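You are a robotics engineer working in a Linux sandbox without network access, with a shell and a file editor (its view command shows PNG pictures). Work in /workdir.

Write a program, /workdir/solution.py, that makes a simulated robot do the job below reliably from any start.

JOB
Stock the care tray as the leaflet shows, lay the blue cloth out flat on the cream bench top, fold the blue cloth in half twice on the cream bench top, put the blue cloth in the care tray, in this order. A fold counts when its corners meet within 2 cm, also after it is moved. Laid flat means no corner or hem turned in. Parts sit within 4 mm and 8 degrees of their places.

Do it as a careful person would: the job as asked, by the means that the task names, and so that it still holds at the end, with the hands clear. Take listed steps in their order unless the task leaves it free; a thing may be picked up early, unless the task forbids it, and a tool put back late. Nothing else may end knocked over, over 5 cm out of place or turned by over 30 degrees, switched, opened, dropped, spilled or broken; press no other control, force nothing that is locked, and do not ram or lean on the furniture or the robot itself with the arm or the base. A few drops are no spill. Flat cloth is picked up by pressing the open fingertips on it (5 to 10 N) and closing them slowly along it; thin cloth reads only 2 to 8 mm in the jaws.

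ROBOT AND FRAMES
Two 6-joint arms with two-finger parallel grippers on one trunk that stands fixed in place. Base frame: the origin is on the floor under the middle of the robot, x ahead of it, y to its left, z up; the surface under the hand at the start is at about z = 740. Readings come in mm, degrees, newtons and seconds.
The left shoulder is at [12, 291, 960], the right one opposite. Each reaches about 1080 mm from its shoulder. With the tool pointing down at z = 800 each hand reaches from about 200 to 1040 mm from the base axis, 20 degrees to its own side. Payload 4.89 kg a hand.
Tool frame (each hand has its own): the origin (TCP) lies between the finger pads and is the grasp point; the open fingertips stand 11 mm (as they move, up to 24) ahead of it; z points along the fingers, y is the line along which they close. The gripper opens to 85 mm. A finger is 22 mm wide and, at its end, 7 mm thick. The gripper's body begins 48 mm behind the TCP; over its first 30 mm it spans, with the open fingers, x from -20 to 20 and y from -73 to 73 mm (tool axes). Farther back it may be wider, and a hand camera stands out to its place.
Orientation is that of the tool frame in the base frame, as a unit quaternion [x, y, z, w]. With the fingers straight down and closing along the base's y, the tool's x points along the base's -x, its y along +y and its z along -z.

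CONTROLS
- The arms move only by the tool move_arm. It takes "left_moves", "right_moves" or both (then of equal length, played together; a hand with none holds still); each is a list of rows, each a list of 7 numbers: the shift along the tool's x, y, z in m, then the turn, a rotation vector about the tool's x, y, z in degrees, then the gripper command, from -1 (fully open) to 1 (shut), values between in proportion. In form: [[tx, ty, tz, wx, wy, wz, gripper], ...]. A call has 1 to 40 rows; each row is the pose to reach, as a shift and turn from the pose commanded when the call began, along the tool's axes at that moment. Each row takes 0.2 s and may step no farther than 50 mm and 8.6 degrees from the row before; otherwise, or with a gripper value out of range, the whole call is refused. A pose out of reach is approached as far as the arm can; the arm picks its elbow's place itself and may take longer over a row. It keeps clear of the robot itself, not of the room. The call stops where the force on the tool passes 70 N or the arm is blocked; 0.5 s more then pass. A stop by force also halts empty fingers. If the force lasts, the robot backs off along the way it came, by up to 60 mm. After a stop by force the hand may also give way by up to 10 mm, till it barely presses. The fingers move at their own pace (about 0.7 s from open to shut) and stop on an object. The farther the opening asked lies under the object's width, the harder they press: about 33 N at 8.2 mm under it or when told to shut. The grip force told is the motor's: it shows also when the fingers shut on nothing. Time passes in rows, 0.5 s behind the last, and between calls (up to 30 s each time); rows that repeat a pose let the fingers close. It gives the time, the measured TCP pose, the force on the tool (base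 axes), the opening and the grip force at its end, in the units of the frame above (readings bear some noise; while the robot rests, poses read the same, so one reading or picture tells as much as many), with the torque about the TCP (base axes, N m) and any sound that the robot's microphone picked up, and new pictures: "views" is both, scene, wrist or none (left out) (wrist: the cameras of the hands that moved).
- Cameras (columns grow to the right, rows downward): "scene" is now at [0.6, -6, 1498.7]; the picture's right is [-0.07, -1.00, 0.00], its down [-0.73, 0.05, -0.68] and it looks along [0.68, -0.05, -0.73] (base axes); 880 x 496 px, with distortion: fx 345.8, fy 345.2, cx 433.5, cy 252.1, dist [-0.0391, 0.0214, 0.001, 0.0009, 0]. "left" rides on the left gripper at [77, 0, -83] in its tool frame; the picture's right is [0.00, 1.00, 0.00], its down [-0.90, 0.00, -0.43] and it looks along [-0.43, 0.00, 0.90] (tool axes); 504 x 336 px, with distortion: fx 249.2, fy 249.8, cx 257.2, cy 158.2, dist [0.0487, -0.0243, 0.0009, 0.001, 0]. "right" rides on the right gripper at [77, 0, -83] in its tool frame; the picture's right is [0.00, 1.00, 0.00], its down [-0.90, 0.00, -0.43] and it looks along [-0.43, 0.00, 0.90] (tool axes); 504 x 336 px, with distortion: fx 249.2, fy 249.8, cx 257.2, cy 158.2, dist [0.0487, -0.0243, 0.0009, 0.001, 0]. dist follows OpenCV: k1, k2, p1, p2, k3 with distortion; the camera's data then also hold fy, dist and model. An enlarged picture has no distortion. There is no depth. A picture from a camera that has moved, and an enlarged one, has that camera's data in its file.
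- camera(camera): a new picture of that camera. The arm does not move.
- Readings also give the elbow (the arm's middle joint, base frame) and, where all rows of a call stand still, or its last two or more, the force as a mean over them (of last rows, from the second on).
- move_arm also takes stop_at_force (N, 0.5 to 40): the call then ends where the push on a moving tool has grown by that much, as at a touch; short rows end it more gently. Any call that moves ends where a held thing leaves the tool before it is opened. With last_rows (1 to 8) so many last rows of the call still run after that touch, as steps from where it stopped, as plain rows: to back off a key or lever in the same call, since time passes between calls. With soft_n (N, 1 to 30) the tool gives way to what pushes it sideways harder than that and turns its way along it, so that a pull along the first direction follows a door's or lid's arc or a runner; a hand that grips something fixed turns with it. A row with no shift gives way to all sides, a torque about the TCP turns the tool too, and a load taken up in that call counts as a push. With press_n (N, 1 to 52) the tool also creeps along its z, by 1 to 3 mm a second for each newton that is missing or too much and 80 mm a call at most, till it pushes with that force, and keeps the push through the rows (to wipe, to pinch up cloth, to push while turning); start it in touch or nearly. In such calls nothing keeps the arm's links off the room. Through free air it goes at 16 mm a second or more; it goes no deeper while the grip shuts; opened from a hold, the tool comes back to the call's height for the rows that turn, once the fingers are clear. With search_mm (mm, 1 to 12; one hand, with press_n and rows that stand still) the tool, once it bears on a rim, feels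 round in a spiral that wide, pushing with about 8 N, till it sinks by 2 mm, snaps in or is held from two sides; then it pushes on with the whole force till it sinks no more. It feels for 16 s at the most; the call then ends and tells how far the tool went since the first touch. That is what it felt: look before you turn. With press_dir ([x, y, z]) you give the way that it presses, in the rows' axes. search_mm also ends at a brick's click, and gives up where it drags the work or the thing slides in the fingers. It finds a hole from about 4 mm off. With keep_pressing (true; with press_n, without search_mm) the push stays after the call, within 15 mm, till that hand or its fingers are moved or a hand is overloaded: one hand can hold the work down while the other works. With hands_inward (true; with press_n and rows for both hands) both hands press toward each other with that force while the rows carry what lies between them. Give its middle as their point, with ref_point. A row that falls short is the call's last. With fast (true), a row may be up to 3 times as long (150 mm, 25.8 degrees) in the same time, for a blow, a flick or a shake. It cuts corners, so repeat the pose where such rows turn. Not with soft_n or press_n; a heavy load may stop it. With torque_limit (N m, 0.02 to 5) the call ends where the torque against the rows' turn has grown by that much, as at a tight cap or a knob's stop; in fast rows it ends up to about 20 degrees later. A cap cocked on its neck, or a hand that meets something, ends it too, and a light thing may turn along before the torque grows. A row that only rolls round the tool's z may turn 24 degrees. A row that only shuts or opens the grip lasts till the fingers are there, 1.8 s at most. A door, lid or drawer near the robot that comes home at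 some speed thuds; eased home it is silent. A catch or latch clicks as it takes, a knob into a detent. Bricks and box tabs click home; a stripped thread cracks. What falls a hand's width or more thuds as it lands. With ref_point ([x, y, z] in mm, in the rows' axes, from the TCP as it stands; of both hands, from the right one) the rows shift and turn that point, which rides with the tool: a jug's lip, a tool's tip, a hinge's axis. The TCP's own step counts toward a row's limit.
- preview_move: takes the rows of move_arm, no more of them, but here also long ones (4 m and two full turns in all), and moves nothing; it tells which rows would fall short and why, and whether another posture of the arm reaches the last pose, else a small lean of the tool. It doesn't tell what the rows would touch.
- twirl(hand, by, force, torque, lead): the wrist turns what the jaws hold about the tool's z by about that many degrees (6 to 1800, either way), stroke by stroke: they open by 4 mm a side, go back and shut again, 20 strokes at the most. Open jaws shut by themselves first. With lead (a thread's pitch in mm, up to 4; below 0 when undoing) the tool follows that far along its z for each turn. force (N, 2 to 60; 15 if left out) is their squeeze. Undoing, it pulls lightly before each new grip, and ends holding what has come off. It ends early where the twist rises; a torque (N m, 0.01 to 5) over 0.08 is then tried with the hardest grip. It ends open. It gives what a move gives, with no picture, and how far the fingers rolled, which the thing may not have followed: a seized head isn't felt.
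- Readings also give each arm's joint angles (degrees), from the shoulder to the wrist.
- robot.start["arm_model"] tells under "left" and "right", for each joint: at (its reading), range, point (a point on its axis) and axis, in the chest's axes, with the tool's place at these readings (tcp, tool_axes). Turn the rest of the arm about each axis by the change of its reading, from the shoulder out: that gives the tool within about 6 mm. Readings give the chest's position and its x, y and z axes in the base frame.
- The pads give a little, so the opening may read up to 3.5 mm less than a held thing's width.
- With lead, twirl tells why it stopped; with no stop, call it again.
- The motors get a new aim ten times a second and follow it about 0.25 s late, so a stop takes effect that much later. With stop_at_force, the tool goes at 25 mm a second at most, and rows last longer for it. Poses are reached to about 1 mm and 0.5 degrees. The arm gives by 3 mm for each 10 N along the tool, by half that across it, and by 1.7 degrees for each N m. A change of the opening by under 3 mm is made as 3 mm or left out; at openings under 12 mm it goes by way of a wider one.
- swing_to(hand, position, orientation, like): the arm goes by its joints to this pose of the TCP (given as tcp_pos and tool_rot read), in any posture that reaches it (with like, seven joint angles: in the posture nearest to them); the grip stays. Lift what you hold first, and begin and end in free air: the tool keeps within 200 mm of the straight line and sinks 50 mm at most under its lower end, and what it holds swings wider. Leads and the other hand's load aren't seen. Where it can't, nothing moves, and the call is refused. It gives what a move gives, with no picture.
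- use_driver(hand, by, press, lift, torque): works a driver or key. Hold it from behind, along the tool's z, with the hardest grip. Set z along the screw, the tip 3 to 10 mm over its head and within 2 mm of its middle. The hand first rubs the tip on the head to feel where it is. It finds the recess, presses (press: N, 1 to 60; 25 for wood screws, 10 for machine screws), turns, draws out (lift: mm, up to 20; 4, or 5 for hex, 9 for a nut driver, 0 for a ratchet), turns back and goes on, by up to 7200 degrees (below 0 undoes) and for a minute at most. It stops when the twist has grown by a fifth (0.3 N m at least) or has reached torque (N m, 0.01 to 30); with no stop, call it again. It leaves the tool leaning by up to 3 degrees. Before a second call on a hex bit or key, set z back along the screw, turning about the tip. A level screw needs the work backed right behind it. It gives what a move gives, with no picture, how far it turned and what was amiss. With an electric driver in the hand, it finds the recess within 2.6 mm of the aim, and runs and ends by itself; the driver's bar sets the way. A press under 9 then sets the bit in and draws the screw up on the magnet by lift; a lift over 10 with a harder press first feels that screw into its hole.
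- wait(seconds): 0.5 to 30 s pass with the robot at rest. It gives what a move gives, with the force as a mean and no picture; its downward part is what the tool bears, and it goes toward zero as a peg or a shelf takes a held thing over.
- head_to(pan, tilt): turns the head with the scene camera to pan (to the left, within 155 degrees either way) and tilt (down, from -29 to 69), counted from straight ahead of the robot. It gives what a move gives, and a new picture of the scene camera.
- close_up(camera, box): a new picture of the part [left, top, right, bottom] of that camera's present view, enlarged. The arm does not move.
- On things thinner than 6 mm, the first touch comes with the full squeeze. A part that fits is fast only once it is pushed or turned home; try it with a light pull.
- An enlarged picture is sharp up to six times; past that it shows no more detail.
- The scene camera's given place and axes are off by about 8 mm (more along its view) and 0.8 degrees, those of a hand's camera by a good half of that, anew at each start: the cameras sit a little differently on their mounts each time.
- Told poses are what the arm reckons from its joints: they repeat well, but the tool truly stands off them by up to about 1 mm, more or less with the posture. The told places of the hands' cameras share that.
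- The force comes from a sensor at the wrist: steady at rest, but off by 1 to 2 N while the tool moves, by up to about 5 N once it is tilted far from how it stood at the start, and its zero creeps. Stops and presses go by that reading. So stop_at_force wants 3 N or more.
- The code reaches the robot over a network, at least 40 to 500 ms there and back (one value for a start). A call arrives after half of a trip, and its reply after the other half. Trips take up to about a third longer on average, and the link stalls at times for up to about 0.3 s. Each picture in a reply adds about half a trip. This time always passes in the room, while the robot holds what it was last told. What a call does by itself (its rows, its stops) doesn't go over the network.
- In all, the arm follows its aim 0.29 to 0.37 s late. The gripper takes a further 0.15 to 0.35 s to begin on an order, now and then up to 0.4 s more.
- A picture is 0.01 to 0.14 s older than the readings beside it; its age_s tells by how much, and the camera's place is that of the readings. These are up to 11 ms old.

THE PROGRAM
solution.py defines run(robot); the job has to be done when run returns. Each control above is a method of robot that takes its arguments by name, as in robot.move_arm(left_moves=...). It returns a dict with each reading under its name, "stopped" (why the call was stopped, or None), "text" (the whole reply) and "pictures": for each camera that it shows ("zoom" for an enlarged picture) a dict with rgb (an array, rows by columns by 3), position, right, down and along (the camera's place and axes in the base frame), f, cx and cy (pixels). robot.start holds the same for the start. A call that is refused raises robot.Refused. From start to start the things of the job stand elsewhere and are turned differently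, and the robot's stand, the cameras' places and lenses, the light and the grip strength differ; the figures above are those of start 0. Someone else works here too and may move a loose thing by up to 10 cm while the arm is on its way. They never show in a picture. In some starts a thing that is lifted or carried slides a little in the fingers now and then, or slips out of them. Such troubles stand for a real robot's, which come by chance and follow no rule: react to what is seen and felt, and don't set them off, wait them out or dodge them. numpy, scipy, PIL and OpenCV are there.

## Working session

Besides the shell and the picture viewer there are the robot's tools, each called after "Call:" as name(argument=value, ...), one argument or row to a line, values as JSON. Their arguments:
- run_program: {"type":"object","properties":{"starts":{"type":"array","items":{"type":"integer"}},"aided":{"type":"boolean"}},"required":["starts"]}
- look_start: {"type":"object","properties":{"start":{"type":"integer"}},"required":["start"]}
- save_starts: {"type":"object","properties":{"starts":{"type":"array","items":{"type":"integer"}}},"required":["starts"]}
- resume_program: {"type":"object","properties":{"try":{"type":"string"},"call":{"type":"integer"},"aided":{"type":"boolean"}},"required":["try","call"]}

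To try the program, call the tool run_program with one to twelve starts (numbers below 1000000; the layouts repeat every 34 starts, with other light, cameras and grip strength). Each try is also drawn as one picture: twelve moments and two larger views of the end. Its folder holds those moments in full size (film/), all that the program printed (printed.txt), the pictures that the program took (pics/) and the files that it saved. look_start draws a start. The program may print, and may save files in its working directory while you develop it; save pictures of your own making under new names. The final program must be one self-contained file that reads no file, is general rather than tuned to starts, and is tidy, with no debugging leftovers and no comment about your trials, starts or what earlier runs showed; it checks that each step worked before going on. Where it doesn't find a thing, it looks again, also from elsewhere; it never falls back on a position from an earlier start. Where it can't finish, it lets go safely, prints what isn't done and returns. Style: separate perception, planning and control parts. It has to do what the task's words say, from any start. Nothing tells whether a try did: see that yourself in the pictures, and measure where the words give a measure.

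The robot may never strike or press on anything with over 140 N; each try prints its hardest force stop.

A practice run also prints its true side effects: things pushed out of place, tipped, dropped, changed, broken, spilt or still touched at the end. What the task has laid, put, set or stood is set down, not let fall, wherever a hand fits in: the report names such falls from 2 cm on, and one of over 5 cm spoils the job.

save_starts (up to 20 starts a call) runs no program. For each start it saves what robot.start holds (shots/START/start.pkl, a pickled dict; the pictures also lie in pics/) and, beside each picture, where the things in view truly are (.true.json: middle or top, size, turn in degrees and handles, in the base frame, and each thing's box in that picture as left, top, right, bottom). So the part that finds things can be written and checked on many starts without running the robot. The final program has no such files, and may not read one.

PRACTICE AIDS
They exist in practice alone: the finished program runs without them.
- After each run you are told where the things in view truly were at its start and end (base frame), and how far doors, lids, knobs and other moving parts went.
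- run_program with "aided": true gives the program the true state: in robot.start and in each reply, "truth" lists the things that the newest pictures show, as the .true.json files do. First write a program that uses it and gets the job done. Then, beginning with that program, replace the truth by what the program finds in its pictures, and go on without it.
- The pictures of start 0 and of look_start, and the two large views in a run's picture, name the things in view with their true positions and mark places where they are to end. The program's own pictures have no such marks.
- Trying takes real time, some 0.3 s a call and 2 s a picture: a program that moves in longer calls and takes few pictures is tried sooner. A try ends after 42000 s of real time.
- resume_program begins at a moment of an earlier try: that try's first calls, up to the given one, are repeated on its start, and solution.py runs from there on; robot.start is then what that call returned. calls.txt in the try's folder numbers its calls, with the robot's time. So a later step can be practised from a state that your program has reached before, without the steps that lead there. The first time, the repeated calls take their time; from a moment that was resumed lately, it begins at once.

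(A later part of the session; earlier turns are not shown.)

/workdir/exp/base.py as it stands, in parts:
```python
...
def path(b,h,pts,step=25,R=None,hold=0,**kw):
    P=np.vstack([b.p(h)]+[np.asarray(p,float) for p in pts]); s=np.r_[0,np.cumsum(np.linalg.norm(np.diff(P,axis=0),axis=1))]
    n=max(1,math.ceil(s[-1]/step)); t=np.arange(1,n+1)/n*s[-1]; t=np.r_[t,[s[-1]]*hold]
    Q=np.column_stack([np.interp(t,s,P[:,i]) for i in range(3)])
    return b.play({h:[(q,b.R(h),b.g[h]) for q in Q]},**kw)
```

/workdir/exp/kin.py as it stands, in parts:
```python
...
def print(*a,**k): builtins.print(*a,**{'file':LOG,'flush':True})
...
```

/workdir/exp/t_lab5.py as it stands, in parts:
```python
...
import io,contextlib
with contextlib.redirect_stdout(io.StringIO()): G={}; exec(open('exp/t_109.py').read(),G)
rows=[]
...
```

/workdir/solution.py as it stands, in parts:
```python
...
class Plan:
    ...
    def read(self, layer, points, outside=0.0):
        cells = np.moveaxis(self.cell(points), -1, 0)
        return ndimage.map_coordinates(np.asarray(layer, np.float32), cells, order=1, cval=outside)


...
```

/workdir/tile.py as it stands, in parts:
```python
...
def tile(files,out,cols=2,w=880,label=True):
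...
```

Call:
run_program(
  starts=[181,182,183,184,185,186,187,188,189,190,191,192],
)

```text
start 181: the program ran to its end; ended at 2453 s after 1323 calls; force stops 0; side effects: none; picture: runs/114_start181/film.png
truly, at the start (base frame, mm): care tray middle [659.0, -94.0, 760.0], turned -96.0 degrees; worktop oil bottle middle [834.0, -221.0, 793.0], turned -55.0 degrees; wood soap bottle middle [807.0, -334.0, 789.0], turned -137.0 degrees; beeswax jar middle [538.0, -399.0, 766.0], turned 176.0 degrees; touch-up stick middle [729.0, -362.0, 775.0], turned -84.0 degrees; touch-up pen middle [827.0, -47.0, 776.0], turned -66.0 degrees; blue cloth middle [629.0, 257.0, 757.0], its own corners [[615.0, 381.0, 741.0], [617.0, 282.0, 741.0], [711.0, 143.0, 741.0], [670.0, 287.0, 743.0]], 24% lying open; cream bench top top [880.0, 100.0, 740.0], turned -90.0 degrees; care tray top [663.0, -48.0, 746.0], turned -96.0 degrees
truly, at the end (base frame, mm): care tray middle [659.0, -94.0, 760.0], turned -96.0 degrees; worktop oil bottle middle [726.0, -206.0, 799.0], turned -96.0 degrees; wood soap bottle middle [673.0, -200.0, 795.0], turned -96.0 degrees; beeswax jar middle [617.0, -195.0, 772.0], turned -95.0 degrees; touch-up stick middle [564.0, -164.0, 781.0], turned -105.0 degrees; touch-up pen middle [558.0, -216.0, 782.0], turned -56.0 degrees; blue cloth middle [658.0, -47.0, 750.0], its own corners [[582.0, -109.0, 753.0], [584.0, -111.0, 754.0], [582.0, -107.0, 760.0], [580.0, -109.0, 747.0]], 26% lying open; cream bench top top [880.0, 100.0, 740.0], turned -90.0 degrees; care tray top [663.0, -48.0, 746.0], turned -96.0 degrees
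Beginning again with the cloth: it does not lie folded in the tray.
Beginning again with the cloth: the corners of the second fold do not meet.
Beginning again with the cloth: the corners of the first fold do not meet.
Done: the tray is stocked, and the cloth lies folded in it.

start 182: the program ran to its end; ended at 766 s after 469 calls; force stops 0; side effects: none; picture: runs/114_start182/film.png
truly, at the start (base frame, mm): care tray middle [716.0, -210.0, 760.0], turned -100.0 degrees; worktop oil bottle middle [566.0, -492.0, 793.0], turned 49.0 degrees; wood soap bottle middle [714.0, -458.0, 789.0], turned -42.0 degrees; beeswax jar middle [818.0, -490.0, 766.0], turned 66.0 degrees; touch-up stick middle [884.0, -255.0, 775.0], turned 49.0 degrees; touch-up pen middle [889.0, -192.0, 776.0], turned -90.0 degrees; blue cloth middle [691.0, 133.0, 760.0], its own corners [[640.0, 230.0, 745.0], [685.0, 139.0, 741.0], [811.0, 82.0, 741.0], [640.0, 160.0, 781.0]], 19% lying open; cream bench top top [930.0, -50.0, 740.0], turned -90.0 degrees; care tray top [724.0, -165.0, 746.0], turned -100.0 degrees
truly, at the end (base frame, mm): care tray middle [716.0, -210.0, 760.0], turned -100.0 degrees; worktop oil bottle middle [775.0, -328.0, 799.0], turned -100.0 degrees; wood soap bottle middle [723.0, -318.0, 795.0], turned -100.0 degrees; beeswax jar middle [667.0, -309.0, 772.0], turned -99.0 degrees; touch-up stick middle [616.0, -273.0, 781.0], turned -1.0 degrees; touch-up pen middle [609.0, -325.0, 782.0], turned -70.0 degrees; blue cloth middle [720.0, -166.0, 749.0], its own corners [[641.0, -226.0, 753.0], [640.0, -225.0, 749.0], [639.0, -224.0, 748.0], [637.0, -226.0, 747.0]], 26% lying open; cream bench top top [930.0, -50.0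, 740.0], turned -90.0 degrees; care tray top [724.0, -165.0, 746.0], turned -100.0 degrees
Done: the tray is stocked, and the cloth lies folded in it.

start 183: the program ran to its end; ended at 952 s after 566 calls; force stops 0; side effects: none; picture: runs/114_start183/film.png
truly, at the start (base frame, mm): care tray middle [709.0, -177.0, 760.0], turned -90.0 degrees; worktop oil bottle middle [971.0, -208.0, 793.0], turned -32.0 degrees; wood soap bottle middle [912.0, -357.0, 789.0], turned 169.0 degrees; beeswax jar middle [665.0, -489.0, 766.0], turned -114.0 degrees; touch-up stick middle [894.0, -155.0, 775.0], turned 111.0 degrees; touch-up pen middle [868.0, -27.0, 776.0], turned -86.0 degrees; blue cloth middle [813.0, 200.0, 758.0], its own corners [[817.0, 321.0, 741.0], [808.0, 217.0, 741.0], [904.0, 99.0, 749.0], [750.0, 234.0, 741.0]], 26% lying open; cream bench top top [980.0, 0.0, 740.0], turned -90.0 degrees; care tray top [709.0, -131.0, 746.0], turned -90.0 degrees
truly, at the end (base frame, mm): care tray middle [709.0, -177.0, 760.0], turned -90.0 degrees; worktop oil bottle middle [788.0, -281.0, 799.0], turned -89.0 degrees; wood soap bottle middle [735.0, -282.0, 795.0], turned -89.0 degrees; beeswax jar middle [679.0, -282.0, 772.0], turned -89.0 degrees; touch-up stick middle [622.0, -256.0, 781.0], turned 71.0 degrees; touch-up pen middle [622.0, -309.0, 782.0], turned -66.0 degrees; blue cloth middle [704.0, -131.0, 749.0], its own corners [[637.0, -196.0, 753.0], [642.0, -199.0, 756.0], [636.0, -198.0, 747.0], [644.0, -198.0, 746.0]], 25% lying open; cream bench top top [980.0, 0.0, 740.0], turned -90.0 degrees; care tray top [709.0, -131.0, 746.0], turned -90.0 degrees
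Done: the tray is stocked, and the cloth lies folded in it.

start 184: the program ran to its end; ended at 795 s after 447 calls; force stops 0; side effects: none; picture: runs/114_start184/film.png
truly, at the start (base frame, mm): care tray middle [663.0, -263.0, 760.0], turned -96.0 degrees; worktop oil bottle middle [872.0, -542.0, 793.0], turned 33.0 degrees; wood soap bottle middle [858.0, -295.0, 789.0], turned -65.0 degrees; beeswax jar middle [880.0, -377.0, 766.0], turned -159.0 degrees; touch-up stick middle [883.0, -167.0, 775.0], turned 80.0 degrees; touch-up pen middle [844.0, -133.0, 776.0], turned -64.0 degrees; blue cloth middle [760.0, 69.0, 760.0], its own corners [[729.0, 180.0, 741.0], [771.0, 81.0, 741.0], [855.0, -23.0, 741.0], [703.0, 84.0, 775.0]], 20% lying open; cream bench top top [880.0, -100.0, 740.0], turned -90.0 degrees; care tray top [668.0, -217.0, 746.0], turned -96.0 degrees
truly, at the end (base frame, mm): care tray middle [663.0, -263.0, 760.0], turned -96.0 degrees; worktop oil bottle middle [730.0, -375.0, 799.0], turned -96.0 degrees; wood soap bottle middle [678.0, -370.0, 795.0], turned -96.0 degrees; beeswax jar middle [621.0, -365.0, 772.0], turned -95.0 degrees; touch-up stick middle [567.0, -332.0, 781.0], turned 59.0 degrees; touch-up pen middle [563.0, -385.0, 782.0], turned -43.0 degrees; blue cloth middle [662.0, -217.0, 749.0], its own corners [[586.0, -276.0, 753.0], [580.0, -270.0, 747.0], [582.0, -274.0, 748.0], [589.0, -280.0, 753.0]], 27% lying open; cream bench top top [880.0, -100.0, 740.0], turned -90.0 degrees; care tray top [668.0, -217.0, 746.0], turned -96.0 degrees
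Done: the tray is stocked, and the cloth lies folded in it.

start 185: the program ran to its end; ended at 978 s after 524 calls; force stops 0; side effects: none; picture: runs/114_start185/film.png
truly, at the start (base frame, mm): care tray middle [615.0, 207.0, 760.0], turned 81.0 degrees; worktop oil bottle middle [714.0, -143.0, 793.0], turned -107.0 degrees; wood soap bottle middle [710.0, -39.0, 789.0], turned 119.0 degrees; beeswax jar middle [527.0, -155.0, 766.0], turned -32.0 degrees; touch-up stick middle [818.0, 283.0, 775.0], turned -41.0 degrees; touch-up pen middle [823.0, 228.0, 776.0], turned -93.0 degrees; blue cloth middle [636.0, 548.0, 760.0], its own corners [[619.0, 661.0, 743.0], [633.0, 566.0, 741.0], [742.0, 456.0, 741.0], [592.0, 597.0, 776.0]], 19% lying open; cream bench top top [830.0, 350.0, 740.0], turned -90.0 degrees; care tray top [608.0, 161.0, 746.0], turned 81.0 degrees
truly, at the end (base frame, mm): care tray middle [615.0, 207.0, 760.0], turned 81.0 degrees; worktop oil bottle middle [554.0, 322.0, 799.0], turned 84.0 degrees; wood soap bottle middle [606.0, 315.0, 795.0], turned 81.0 degrees; beeswax jar middle [662.0, 306.0, 772.0], turned 81.0 degrees; touch-up stick middle [713.0, 272.0, 781.0], turned -32.0 degrees; touch-up pen middle [722.0, 323.0, 782.0], turned -42.0 degrees; blue cloth middle [605.0, 162.0, 749.0], its own corners [[546.0, 242.0, 749.0], [546.0, 242.0, 747.0], [546.0, 242.0, 752.0], [551.0, 244.0, 753.0]], 26% lying open; cream bench top top [830.0, 350.0, 740.0], turned -90.0 degrees; care tray top [608.0, 162.0, 746.0], turned 81.0 degrees
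Done: the tray is stocked, and the cloth lies folded in it.

start 186: the program ran to its end; ended at 1354 s after 673 calls; force stops 0; side effects: none; picture: runs/114_start186/film.png
truly, at the start (base frame, mm): care tray middle [685.0, -122.0, 760.0], turned -93.0 degrees; worktop oil bottle middle [910.0, -195.0, 793.0], turned 123.0 degrees; wood soap bottle middle [608.0, -414.0, 789.0], turned -29.0 degrees; beeswax jar middle [851.0, -407.0, 766.0], turned 21.0 degrees; touch-up stick middle [952.0, -28.0, 775.0], turned -70.0 degrees; touch-up pen middle [884.0, -6.0, 776.0], turned -95.0 degrees; blue cloth middle [736.0, 265.0, 758.0], its own corners [[758.0, 384.0, 743.0], [738.0, 289.0, 741.0], [772.0, 123.0, 741.0], [650.0, 301.0, 741.0]], 29% lying open; cream bench top top [930.0, 50.0, 740.0], turned -90.0 degrees; care tray top [688.0, -77.0, 746.0], turned -93.0 degrees
truly, at the end (base frame, mm): care tray middle [685.0, -122.0, 760.0], turned -93.0 degrees; worktop oil bottle middle [757.0, -231.0, 799.0], turned -93.0 degrees; wood soap bottle middle [705.0, -229.0, 795.0], turned -93.0 degrees; beeswax jar middle [648.0, -225.0, 772.0], turned -93.0 degrees; touch-up stick middle [594.0, -196.0, 781.0], turned -100.0 degrees; touch-up pen middle [591.0, -249.0, 782.0], turned -175.0 degrees; blue cloth middle [678.0, -83.0, 749.0], its own corners [[609.0, -144.0, 756.0], [613.0, -145.0, 753.0], [605.0, -146.0, 747.0], [611.0, -149.0, 755.0]], 26% lying open; cream bench top top [930.0, 50.0, 740.0], turned -90.0 degrees; care tray top [688.0, -77.0, 746.0], turned -93.0 degrees
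Done: the tray is stocked, and the cloth lies folded in it.

start 187: the program ran to its end; ended at 2509 s after 1264 calls; force stops 0; side effects: none; picture: runs/114_start187/film.png
truly, at the start (base frame, mm): care tray middle [711.0, -68.0, 760.0], turned -96.0 degrees; worktop oil bottle middle [886.0, -84.0, 793.0], turned 92.0 degrees; wood soap bottle middle [936.0, -363.0, 789.0], turned -163.0 degrees; beeswax jar middle [611.0, -400.0, 766.0], turned -79.0 degrees; touch-up stick middle [806.0, -286.0, 775.0], turned -104.0 degrees; touch-up pen middle [911.0, -40.0, 776.0], turned -90.0 degrees; blue cloth middle [773.0, 264.0, 757.0], its own corners [[754.0, 379.0, 741.0], [772.0, 283.0, 741.0], [868.0, 176.0, 741.0], [698.0, 277.0, 741.0]], 27% lying open; cream bench top top [930.0, 100.0, 740.0], turned -90.0 degrees; care tray top [715.0, -22.0, 746.0], turned -96.0 degrees
truly, at the end (base frame, mm): care tray middle [711.0, -68.0, 760.0], turned -96.0 degrees; worktop oil bottle middle [777.0, -180.0, 799.0], turned -95.0 degrees; wood soap bottle middle [727.0, -174.0, 795.0], turned -96.0 degrees; beeswax jar middle [669.0, -169.0, 772.0], turned -95.0 degrees; touch-up stick middle [616.0, -136.0, 781.0], turned -134.0 degrees; touch-up pen middle [611.0, -189.0, 782.0], turned -170.0 degrees; blue cloth middle [705.0, -29.0, 749.0], its own corners [[631.0, -88.0, 752.0], [632.0, -88.0, 749.0], [626.0, -90.0, 747.0], [629.0, -91.0, 747.0]], 26% lying open; cream bench top top [930.0, 100.0, 740.0], turned -90.0 degrees; care tray top [715.0, -22.0, 746.0], turned -96.0 degrees
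Beginning again with the cloth: a layer of it hangs loose.
Done: the tray is stocked, and the cloth lies folded in it.

start 188: the program ran to its end; ended at 1307 s after 732 calls; force stops 0; side effects: none; picture: runs/114_start188/film.png
truly, at the start (base frame, mm): care tray middle [647.0, -68.0, 760.0], turned -85.0 degrees; worktop oil bottle middle [609.0, -445.0, 793.0], turned 5.0 degrees; wood soap bottle middle [810.0, -254.0, 789.0], turned 132.0 degrees; beeswax jar middle [861.0, -142.0, 766.0], turned -107.0 degrees; touch-up stick middle [934.0, 119.0, 775.0], turned 89.0 degrees; touch-up pen middle [806.0, 9.0, 776.0], turned -84.0 degrees; blue cloth middle [713.0, 307.0, 759.0], its own corners [[680.0, 427.0, 745.0], [694.0, 323.0, 741.0], [824.0, 249.0, 741.0], [650.0, 310.0, 770.0]], 20% lying open; cream bench top top [880.0, 100.0, 740.0], turned -90.0 degrees; care tray top [643.0, -23.0, 746.0], turned -85.0 degrees
truly, at the end (base frame, mm): care tray middle [647.0, -68.0, 760.0], turned -85.0 degrees; worktop oil bottle middle [733.0, -167.0, 799.0], turned -84.0 degrees; wood soap bottle middle [680.0, -171.0, 795.0], turned -85.0 degrees; beeswax jar middle [624.0, -175.0, 772.0], turned -87.0 degrees; touch-up stick middle [567.0, -155.0, 781.0], turned 58.0 degrees; touch-up pen middle [572.0, -206.0, 782.0], turned -64.0 degrees; blue cloth middle [638.0, -22.0, 749.0], its own corners [[573.0, -96.0, 752.0], [577.0, -97.0, 756.0], [577.0, -99.0, 753.0], [574.0, -95.0, 753.0]], 26% lying open; cream bench top top [880.0, 100.0, 740.0], turned -90.0 degrees; care tray top [643.0, -23.0, 746.0], turned -85.0 degrees
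Done: the tray is stocked, and the cloth lies folded in it.

start 189: the program ran to its end; ended at 891 s after 540 calls; force stops 0; side effects: none; picture: runs/114_start189/film.png
truly, at the start (base frame, mm): care tray middle [635.0, -97.0, 760.0], turned -97.0 degrees; worktop oil bottle middle [857.0, -147.0, 793.0], turned -96.0 degrees; wood soap bottle middle [631.0, -427.0, 789.0], turned 51.0 degrees; beeswax jar middle [868.0, -320.0, 766.0], turned 155.0 degrees; touch-up stick middle [764.0, -294.0, 775.0], turned 87.0 degrees; touch-up pen middle [815.0, -71.0, 776.0], turned -60.0 degrees; blue cloth middle [754.0, 250.0, 758.0], its own corners [[743.0, 372.0, 741.0], [746.0, 266.0, 741.0], [828.0, 121.0, 741.0], [688.0, 266.0, 747.0]], 21% lying open; cream bench top top [880.0, 50.0, 740.0], turned -90.0 degrees; care tray top [641.0, -52.0, 746.0], turned -97.0 degrees
truly, at the end (base frame, mm): care tray middle [635.0, -97.0, 760.0], turned -97.0 degrees; worktop oil bottle middle [700.0, -211.0, 799.0], turned -97.0 degrees; wood soap bottle middle [648.0, -205.0, 795.0], turned -97.0 degrees; beeswax jar middle [590.0, -198.0, 772.0], turned -96.0 degrees; touch-up stick middle [539.0, -164.0, 781.0], turned 47.0 degrees; touch-up pen middle [532.0, -217.0, 782.0], turned -40.0 degrees; blue cloth middle [633.0, -46.0, 749.0], its own corners [[560.0, -110.0, 755.0], [551.0, -106.0, 749.0], [551.0, -103.0, 747.0], [557.0, -109.0, 756.0]], 27% lying open; cream bench top top [880.0, 50.0, 740.0], turned -90.0 degrees; care tray top [641.0, -52.0, 746.0], turned -97.0 degrees
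Done: the tray is stocked, and the cloth lies folded in it.

start 190: the program ran to its end; ended at 933 s after 594 calls; force stops 0; side effects: none; picture: runs/114_start190/film.png
truly, at the start (base frame, mm): care tray middle [668.0, -93.0, 760.0], turned -86.0 degrees; worktop oil bottle middle [775.0, -347.0, 793.0], turned 77.0 degrees; wood soap bottle middle [661.0, -421.0, 789.0], turned -62.0 degrees; beeswax jar middle [866.0, -207.0, 766.0], turned -35.0 degrees; touch-up stick middle [926.0, -28.0, 775.0], turned 29.0 degrees; touch-up pen middle [842.0, -16.0, 776.0], turned -116.0 degrees; blue cloth middle [706.0, 282.0, 758.0], its own corners [[662.0, 395.0, 742.0], [666.0, 292.0, 741.0], [807.0, 206.0, 741.0], [695.0, 300.0, 788.0]], 20% lying open; cream bench top top [880.0, 100.0, 740.0], turned -90.0 degrees; care tray top [664.0, -47.0, 746.0], turned -86.0 degrees
truly, at the end (base frame, mm): care tray middle [668.0, -93.0, 760.0], turned -86.0 degrees; worktop oil bottle middle [752.0, -192.0, 799.0], turned -85.0 degrees; wood soap bottle middle [700.0, -196.0, 795.0], turned -86.0 degrees; beeswax jar middle [644.0, -199.0, 772.0], turned -87.0 degrees; touch-up stick middle [586.0, -178.0, 781.0], turned 17.0 degrees; touch-up pen middle [591.0, -229.0, 782.0], turned -96.0 degrees; blue cloth middle [653.0, -47.0, 750.0], its own corners [[588.0, -116.0, 747.0], [596.0, -117.0, 749.0], [599.0, -121.0, 748.0], [594.0, -115.0, 748.0]], 26% lying open; cream bench top top [880.0, 100.0, 740.0], turned -90.0 degrees; care tray top [664.0, -47.0, 746.0], turned -86.0 degrees
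Done: the tray is stocked, and the cloth lies folded in it.

start 191: the program ran to its end; ended at 921 s after 593 calls; force stops 0; side effects: none; picture: runs/114_start191/film.png
truly, at the start (base frame, mm): care tray middle [719.0, -208.0, 760.0], turned -88.0 degrees; worktop oil bottle middle [918.0, -223.0, 793.0], turned 65.0 degrees; wood soap bottle middle [923.0, -364.0, 789.0], turned 163.0 degrees; beeswax jar middle [881.0, -543.0, 766.0], turned -172.0 degrees; touch-up stick middle [947.0, -435.0, 775.0], turned -14.0 degrees; touch-up pen middle [878.0, -42.0, 776.0], turned -128.0 degrees; blue cloth middle [733.0, 95.0, 757.0], its own corners [[714.0, 196.0, 741.0], [712.0, 107.0, 741.0], [818.0, -15.0, 741.0], [658.0, 106.0, 741.0]], 27% lying open; cream bench top top [980.0, -50.0, 740.0], turned -90.0 degrees; care tray top [717.0, -162.0, 746.0], turned -88.0 degrees
truly, at the end (base frame, mm): care tray middle [719.0, -208.0, 760.0], turned -88.0 degrees; worktop oil bottle middle [801.0, -310.0, 799.0], turned -87.0 degrees; wood soap bottle middle [748.0, -312.0, 795.0], turned -87.0 degrees; beeswax jar middle [692.0, -314.0, 772.0], turned -88.0 degrees; touch-up stick middle [634.0, -290.0, 781.0], turned -34.0 degrees; touch-up pen middle [637.0, -343.0, 782.0], turned -97.0 degrees; blue cloth middle [708.0, -161.0, 749.0], its own corners [[646.0, -234.0, 749.0], [646.0, -230.0, 748.0], [645.0, -233.0, 747.0], [647.0, -227.0, 751.0]], 26% lying open; cream bench top top [980.0, -50.0, 740.0], turned -90.0 degrees; care tray top [717.0, -162.0, 746.0], turned -88.0 degrees
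Done: the tray is stocked, and the cloth lies folded in it.

start 192: the program ran to its end; ended at 6473 s after 3062 calls; force stops 0; side effects: none; picture: runs/114_start192/film.png
truly, at the start (base frame, mm): care tray middle [620.0, -55.0, 760.0], turned -92.0 degrees; worktop oil bottle middle [656.0, -374.0, 793.0], turned -167.0 degrees; wood soap bottle middle [616.0, -313.0, 789.0], turned -157.0 degrees; beeswax jar middle [785.0, -132.0, 766.0], turned 170.0 degrees; touch-up stick middle [877.0, -283.0, 775.0], turned 53.0 degrees; touch-up pen middle [837.0, 94.0, 776.0], turned -124.0 degrees; blue cloth middle [666.0, 302.0, 759.0], its own corners [[624.0, 400.0, 741.0], [667.0, 316.0, 742.0], [777.0, 214.0, 741.0], [610.0, 310.0, 741.0]], 24% lying open; cream bench top top [880.0, 100.0, 740.0], turned -90.0 degrees; care tray top [621.0, -9.0, 746.0], turned -92.0 degrees
truly, at the end (base frame, mm): care tray middle [620.0, -55.0, 760.0], turned -92.0 degrees; worktop oil bottle middle [694.0, -163.0, 799.0], turned -91.0 degrees; wood soap bottle middle [643.0, -161.0, 795.0], turned -91.0 degrees; beeswax jar middle [586.0, -159.0, 772.0], turned -92.0 degrees; touch-up stick middle [530.0, -131.0, 781.0], turned 23.0 degrees; touch-up pen middle [529.0, -183.0, 782.0], turned 148.0 degrees; blue cloth middle [615.0, 10.0, 750.0], its own corners [[537.0, -53.0, 747.0], [549.0, -57.0, 752.0], [546.0, -56.0, 753.0], [555.0, -51.0, 762.0]], 26% lying open; cream bench top top [880.0, 100.0, 740.0], turned -90.0 degrees; care tray top [622.0, -9.0, 746.0], turned -92.0 degrees
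Beginning again with the cloth: a layer of it hangs loose.
Beginning again with the cloth: the cloth does not stay at the bench's edge.
Beginning again with the cloth: a layer of it hangs loose.
Beginning again with the cloth: the corners of the first fold do not meet.
Beginning again with the cloth: it does not lie folded in the tray.
Beginning again with the cloth: the corners of the first fold do not meet.
Beginning again with the cloth: the corners of the first fold do not meet.
Stopped: it does not lie folded in the tray. Not done: put it in the tray.
```

```bash
cd /workdir && cmp solution.py final/solution_114.py && cmp solution.py runs/114_start192/solution.py && echo same; cat > exp/t_114.py <<'E'
import numpy as np
D={181:([659,-94,-96],[[726,-206,-96],[673,-200,-96],[617,-195,-95],[564,-164],[558,-216]],[[582,-109,753],[584,-111,754],[582,-107,760],[580,-109,747]]),
182:([716,-210,-100],[[775,-328,-100],[723,-318,-100],[667,-309,-99],[616,-273],[609,-325]],[[641,-226,753],[640,-225,749],[639,-224,748],[637,-226,747]]),
183:([709,-177,-90],[[788,-281,-89],[735,-282,-89],[679,-282,-89],[622,-256],[622,-309]],[[637,-196,753],[642,-199,756],[636,-198,747],[644,-198,746]]),
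184:([663,-263,-96],[[730,-375,-96],[678,-370,-96],[621,-365,-95],[567,-332],[563,-385]],[[586,-276,753],[580,-270,747],[582,-274,748],[589,-280,753]]),
185:([615,207,81],[[554,322,84],[606,315,81],[662,306,81],[713,272],[722,323]],[[546,242,749],[546,242,747],[546,242,752],[551,244,753]]),
186:([685,-122,-93],[[757,-231,-93],[705,-229,-93],[648,-225,-93],[594,-196],[591,-249]],[[609,-144,756],[613,-145,753],[605,-146,747],[611,-149,755]]),
187:([711,-68,-96],[[777,-180,-95],[727,-174,-96],[669,-169,-95],[616,-136],[611,-189]],[[631,-88,752],[632,-88,749],[626,-90,747],[629,-91,747]]),
188:([647,-68,-85],[[733,-167,-84],[680,-171,-85],[624,-175,-87],[567,-155],[572,-206]],[[573,-96,752],[577,-97,756],[577,-99,753],[574,-95,753]]),
189:([635,-97,-97],[[700,-211,-97],[648,-205,-97],[590,-198,-96],[539,-164],[532,-217]],[[560,-110,755],[551,-106,749],[551,-103,747],[557,-109,756]]),
190:([668,-93,-86],[[752,-192,-85],[700,-196,-86],[644,-199,-87],[586,-178],[591,-229]],[[588,-116,747],[596,-117,749],[599,-121,748],[594,-115,748]]),
191:([719,-208,-88],[[801,-310,-87],[748,-312,-87],[692,-314,-88],[634,-290],[637,-343]],[[646,-234,749],[646,-230,748],[645,-233,747],[647,-227,751]]),
192:([620,-55,-92],[[694,-163,-91],[643,-161,-91],[586,-159,-92],[530,-131],[529,-183]],[[537,-53,747],[549,-57,752],[546,-56,753],[555,-51,762]])}
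s=open('exp/t_109.py').read(); exec(s[s.index('L={}'):])
E
python3 exp/t_114.py
python3 - <<'E'
import glob,os,sys
sys.path.insert(0,'/workdir'); from tile import tile
F=[]
for s in range(181,193):
    fs=sorted(glob.glob('/workdir/runs/114_start%d/pics/*_zoom.png'%s),key=lambda f:int(os.path.basename(f).split('_')[0])); F.append(fs[-3])
tile(F,'/workdir/v/a.png',4,460)
E
```

```text
same
181 corner gap 13.3 (level 4.5) | part offset 1.3 | yaw 1
182 corner gap 7.2 (level 4.0) | part offset 1.4 | yaw 1
183 corner gap 10.9 (level 8.0) | part offset 1.2 | yaw 1
184 corner gap 14.7 (level 13.5) | part offset 1.0 | yaw 1
185 corner gap 8.1 (level 5.4) | part offset 0.9 | yaw 3
186 corner gap 10.4 (level 8.1) | part offset 0.8 | yaw 0
187 corner gap 7.3 (level 6.3) | part offset 1.8 | yaw 1
188 corner gap 5.7 (level 5.0) | part offset 1.9 | yaw 2
189 corner gap 13.9 (level 11.4) | part offset 1.4 | yaw 1
190 corner gap 12.1 (level 12.1) | part offset 1.5 | yaw 1
191 corner gap 7.5 (level 7.1) | part offset 0.5 | yaw 1
192 corner gap 23.5 (level 18.1) | part offset 1.0 | yaw 1
```

View /workdir/v/a.png

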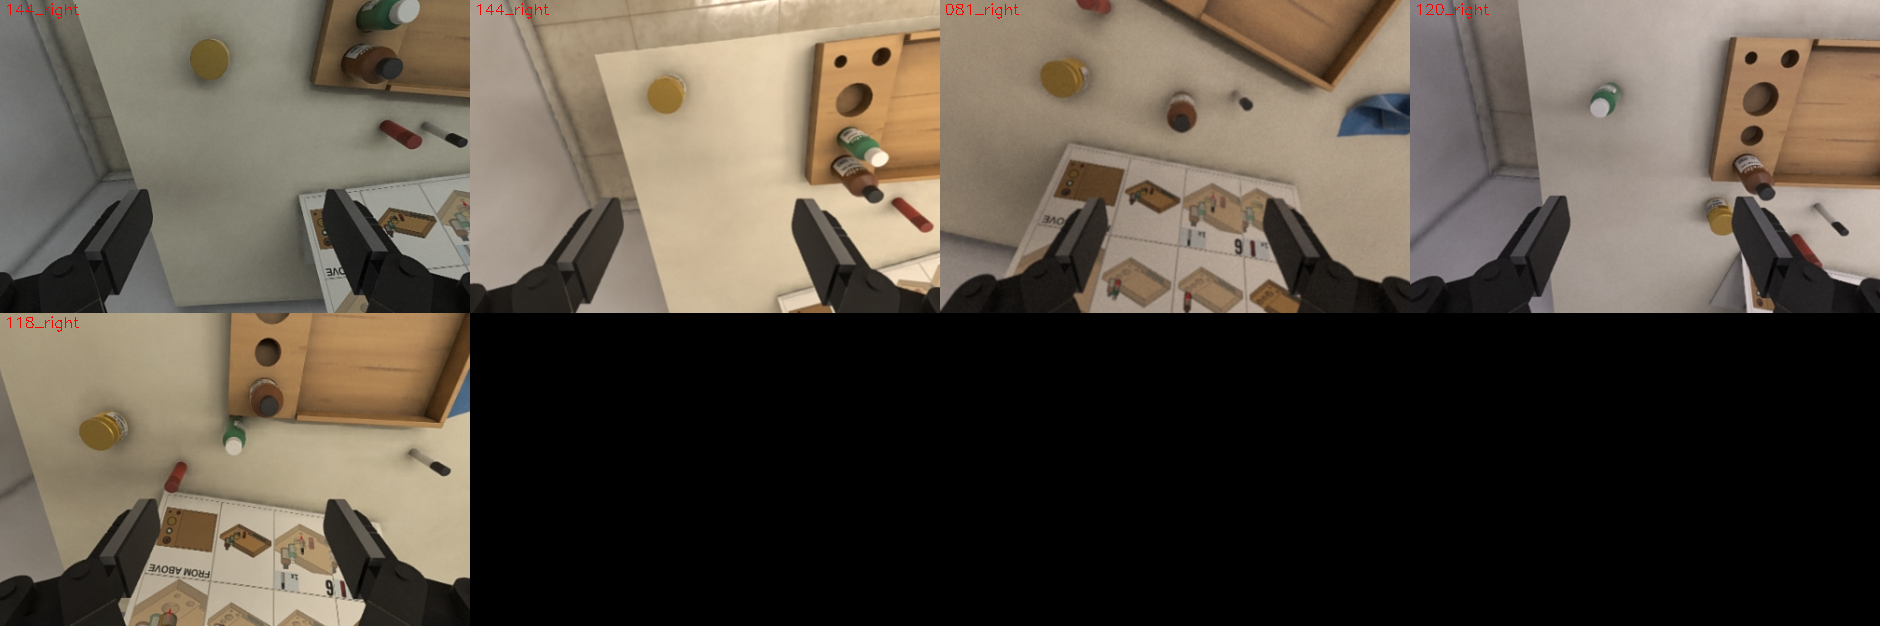

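```bash
cd /workdir && cmp solution.py runs/114_start192/solution.py && echo "solution.py is the tested file"; grep -nE "^(import|from) " solution.py; grep -niE "truth|debug|pickle|trial|start [0-9]|TODO|\bopen\(" solution.py; grep -n "print(" solution.py
python3 - <<'E'
import glob,os,json,sys,numpy as np
sys.path.insert(0,'/workdir'); from tile import tile
F=[]
for s in range(181,193):
    fs=sorted(glob.glob('runs/114_start%d/pics/*.png'%s),key=lambda f:(int(os.path.basename(f).split('_')[0]),f))
    sc=[i for i,f in enumerate(fs) if f.endswith('scene.png')]
    a,b=next((a,b) for a,b in zip(sc,sc[1:]) if b-a>45)
    Z=[(fs[i-1],fs[i]) for i in range(a+2,b) if fs[i].endswith('zoom.png')]
    lone=[fs[i] for i in range(a+2,b) if not fs[i].endswith('zoom.png') and not fs[i+1].endswith('zoom.png')]
    print(s,'close views while stocking',len(Z),'search views',[os.path.basename(f)[:-4] for f in lone]); F+=lone[:3]
print([f.split('/')[1][-3:] for f in F])
if F: tile(F,'v/a.png',4,470)
E
```

```text
solution.py is the tested file
6:import itertools
7:import math
8:from collections import namedtuple
10:import cv2
11:import numpy as np
12:from scipy import ndimage
13:from scipy.spatial.transform import Rotation
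2606:                print(f"The label of the {kind.name} was not seen to face as the leaflet shows.")
3095:                print(f"Beginning again with the cloth: {botch}.")
3267:        print("Done: the tray is stocked, and the cloth lies folded in it.")
3270:        print(f"Stopped: {trouble}. Not done: {'; '.join(undone)}.")
3274:        print(f"The hands could not be taken clear: {refusal}")
181 close views while stocking 39 search views []
182 close views while stocking 46 search views ['144_right']
183 close views while stocking 45 search views ['144_right']
184 close views while stocking 40 search views []
185 close views while stocking 41 search views []
186 close views while stocking 40 search views []
187 close views while stocking 40 search views []
188 close views while stocking 40 search views []
189 close views while stocking 49 search views ['081_right']
190 close views while stocking 48 search views ['120_right']
191 close views while stocking 46 search views ['118_right']
192 close views while stocking 40 search views []
['182', '183', '189', '190', '191']
```

View /workdir/v/a.png

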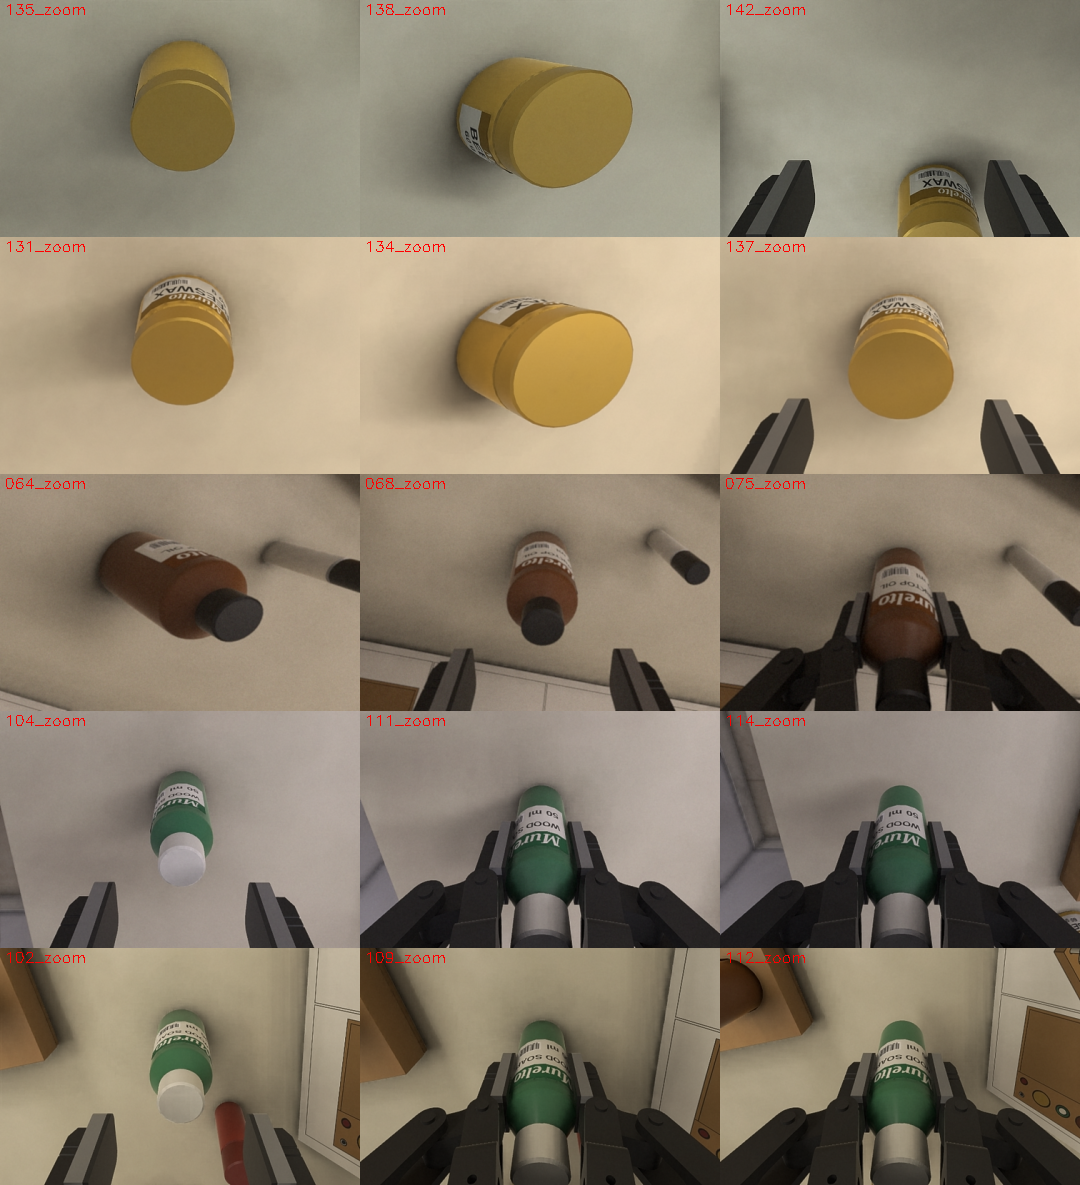

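View /workdir/runs/114_start192/film.png

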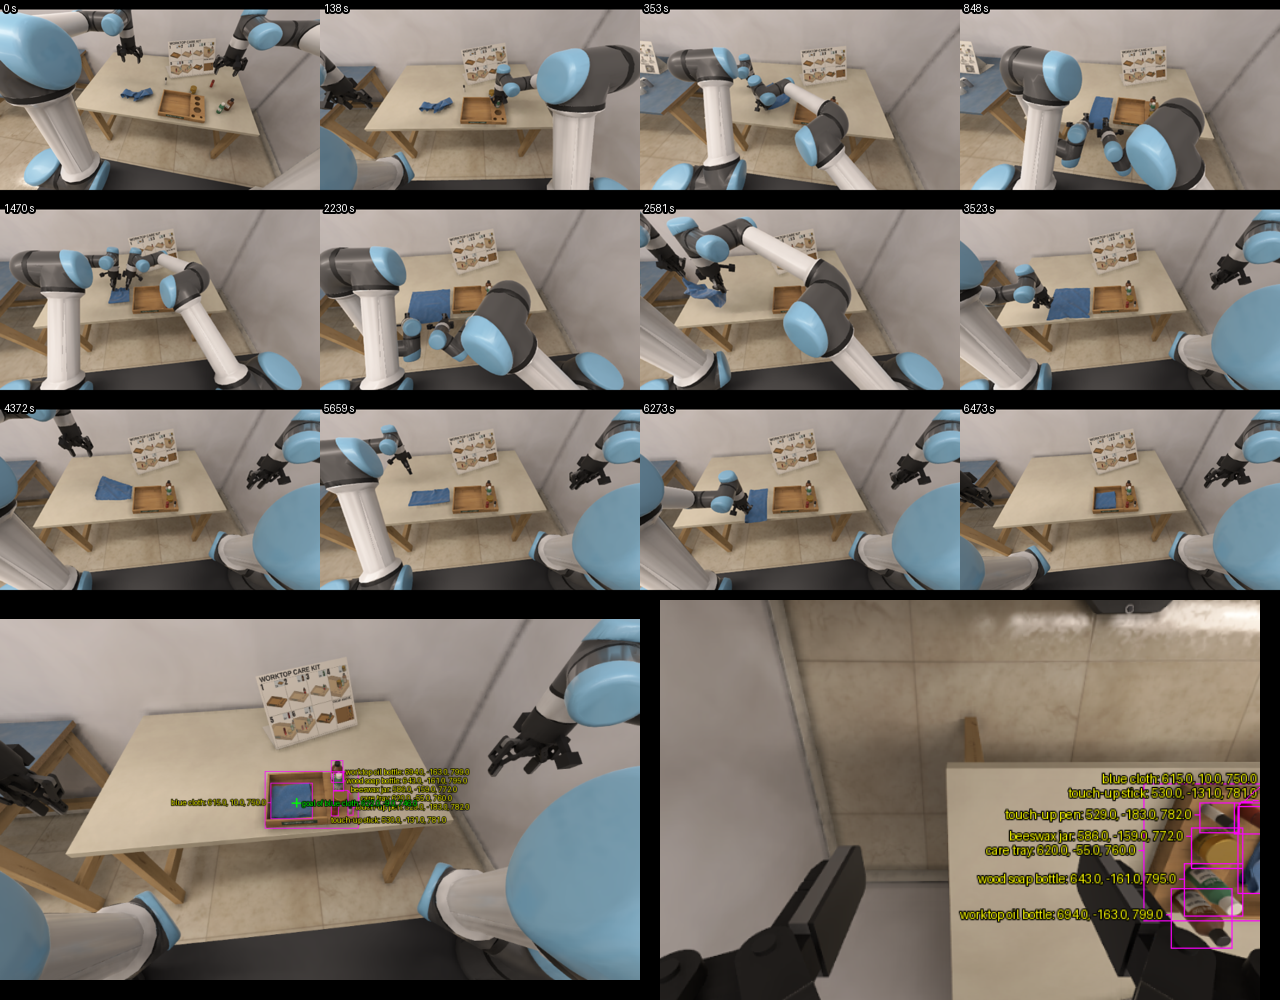

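```bash
cd /workdir && cmp solution.py runs/114_start192/solution.py && echo "solution.py is the tested file"; python3 - <<'E'
import glob,os,sys
sys.path.insert(0,'/workdir'); from tile import tile
F=[]; num=lambda f:int(os.path.basename(f).split('_')[0])
for s,n in ((182,144),(183,144),(189,81),(190,120),(191,118)):
    F+=[f for f in sorted(glob.glob('runs/114_start%d/pics/*_zoom.png'%s),key=num) if num(f)<n][-3:]
tile(F,'v/a.png',3,360)
E
```

```text
solution.py is the tested file
```

View /workdir/v/a.png

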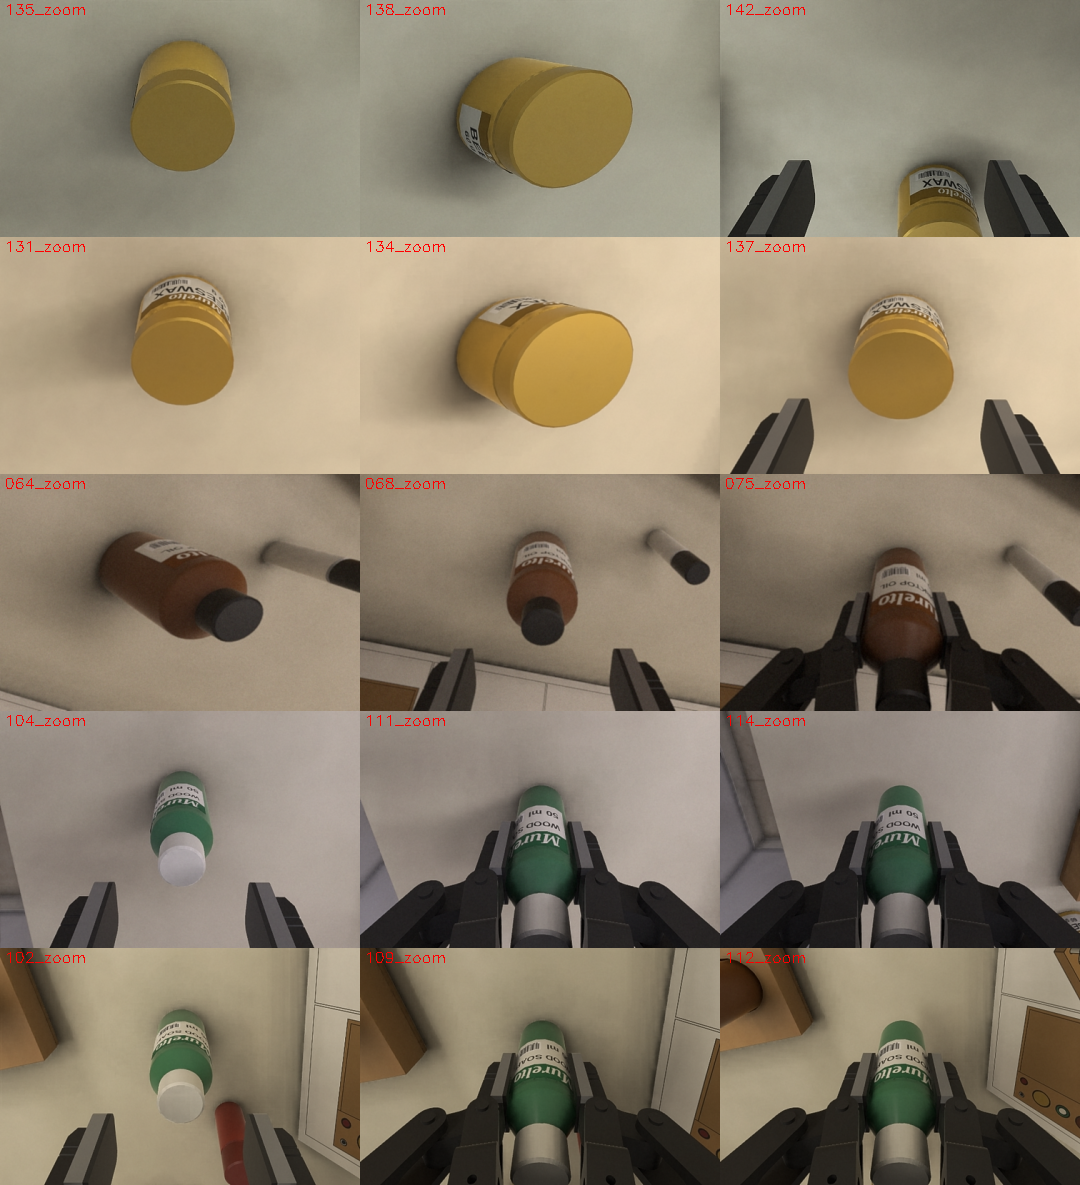

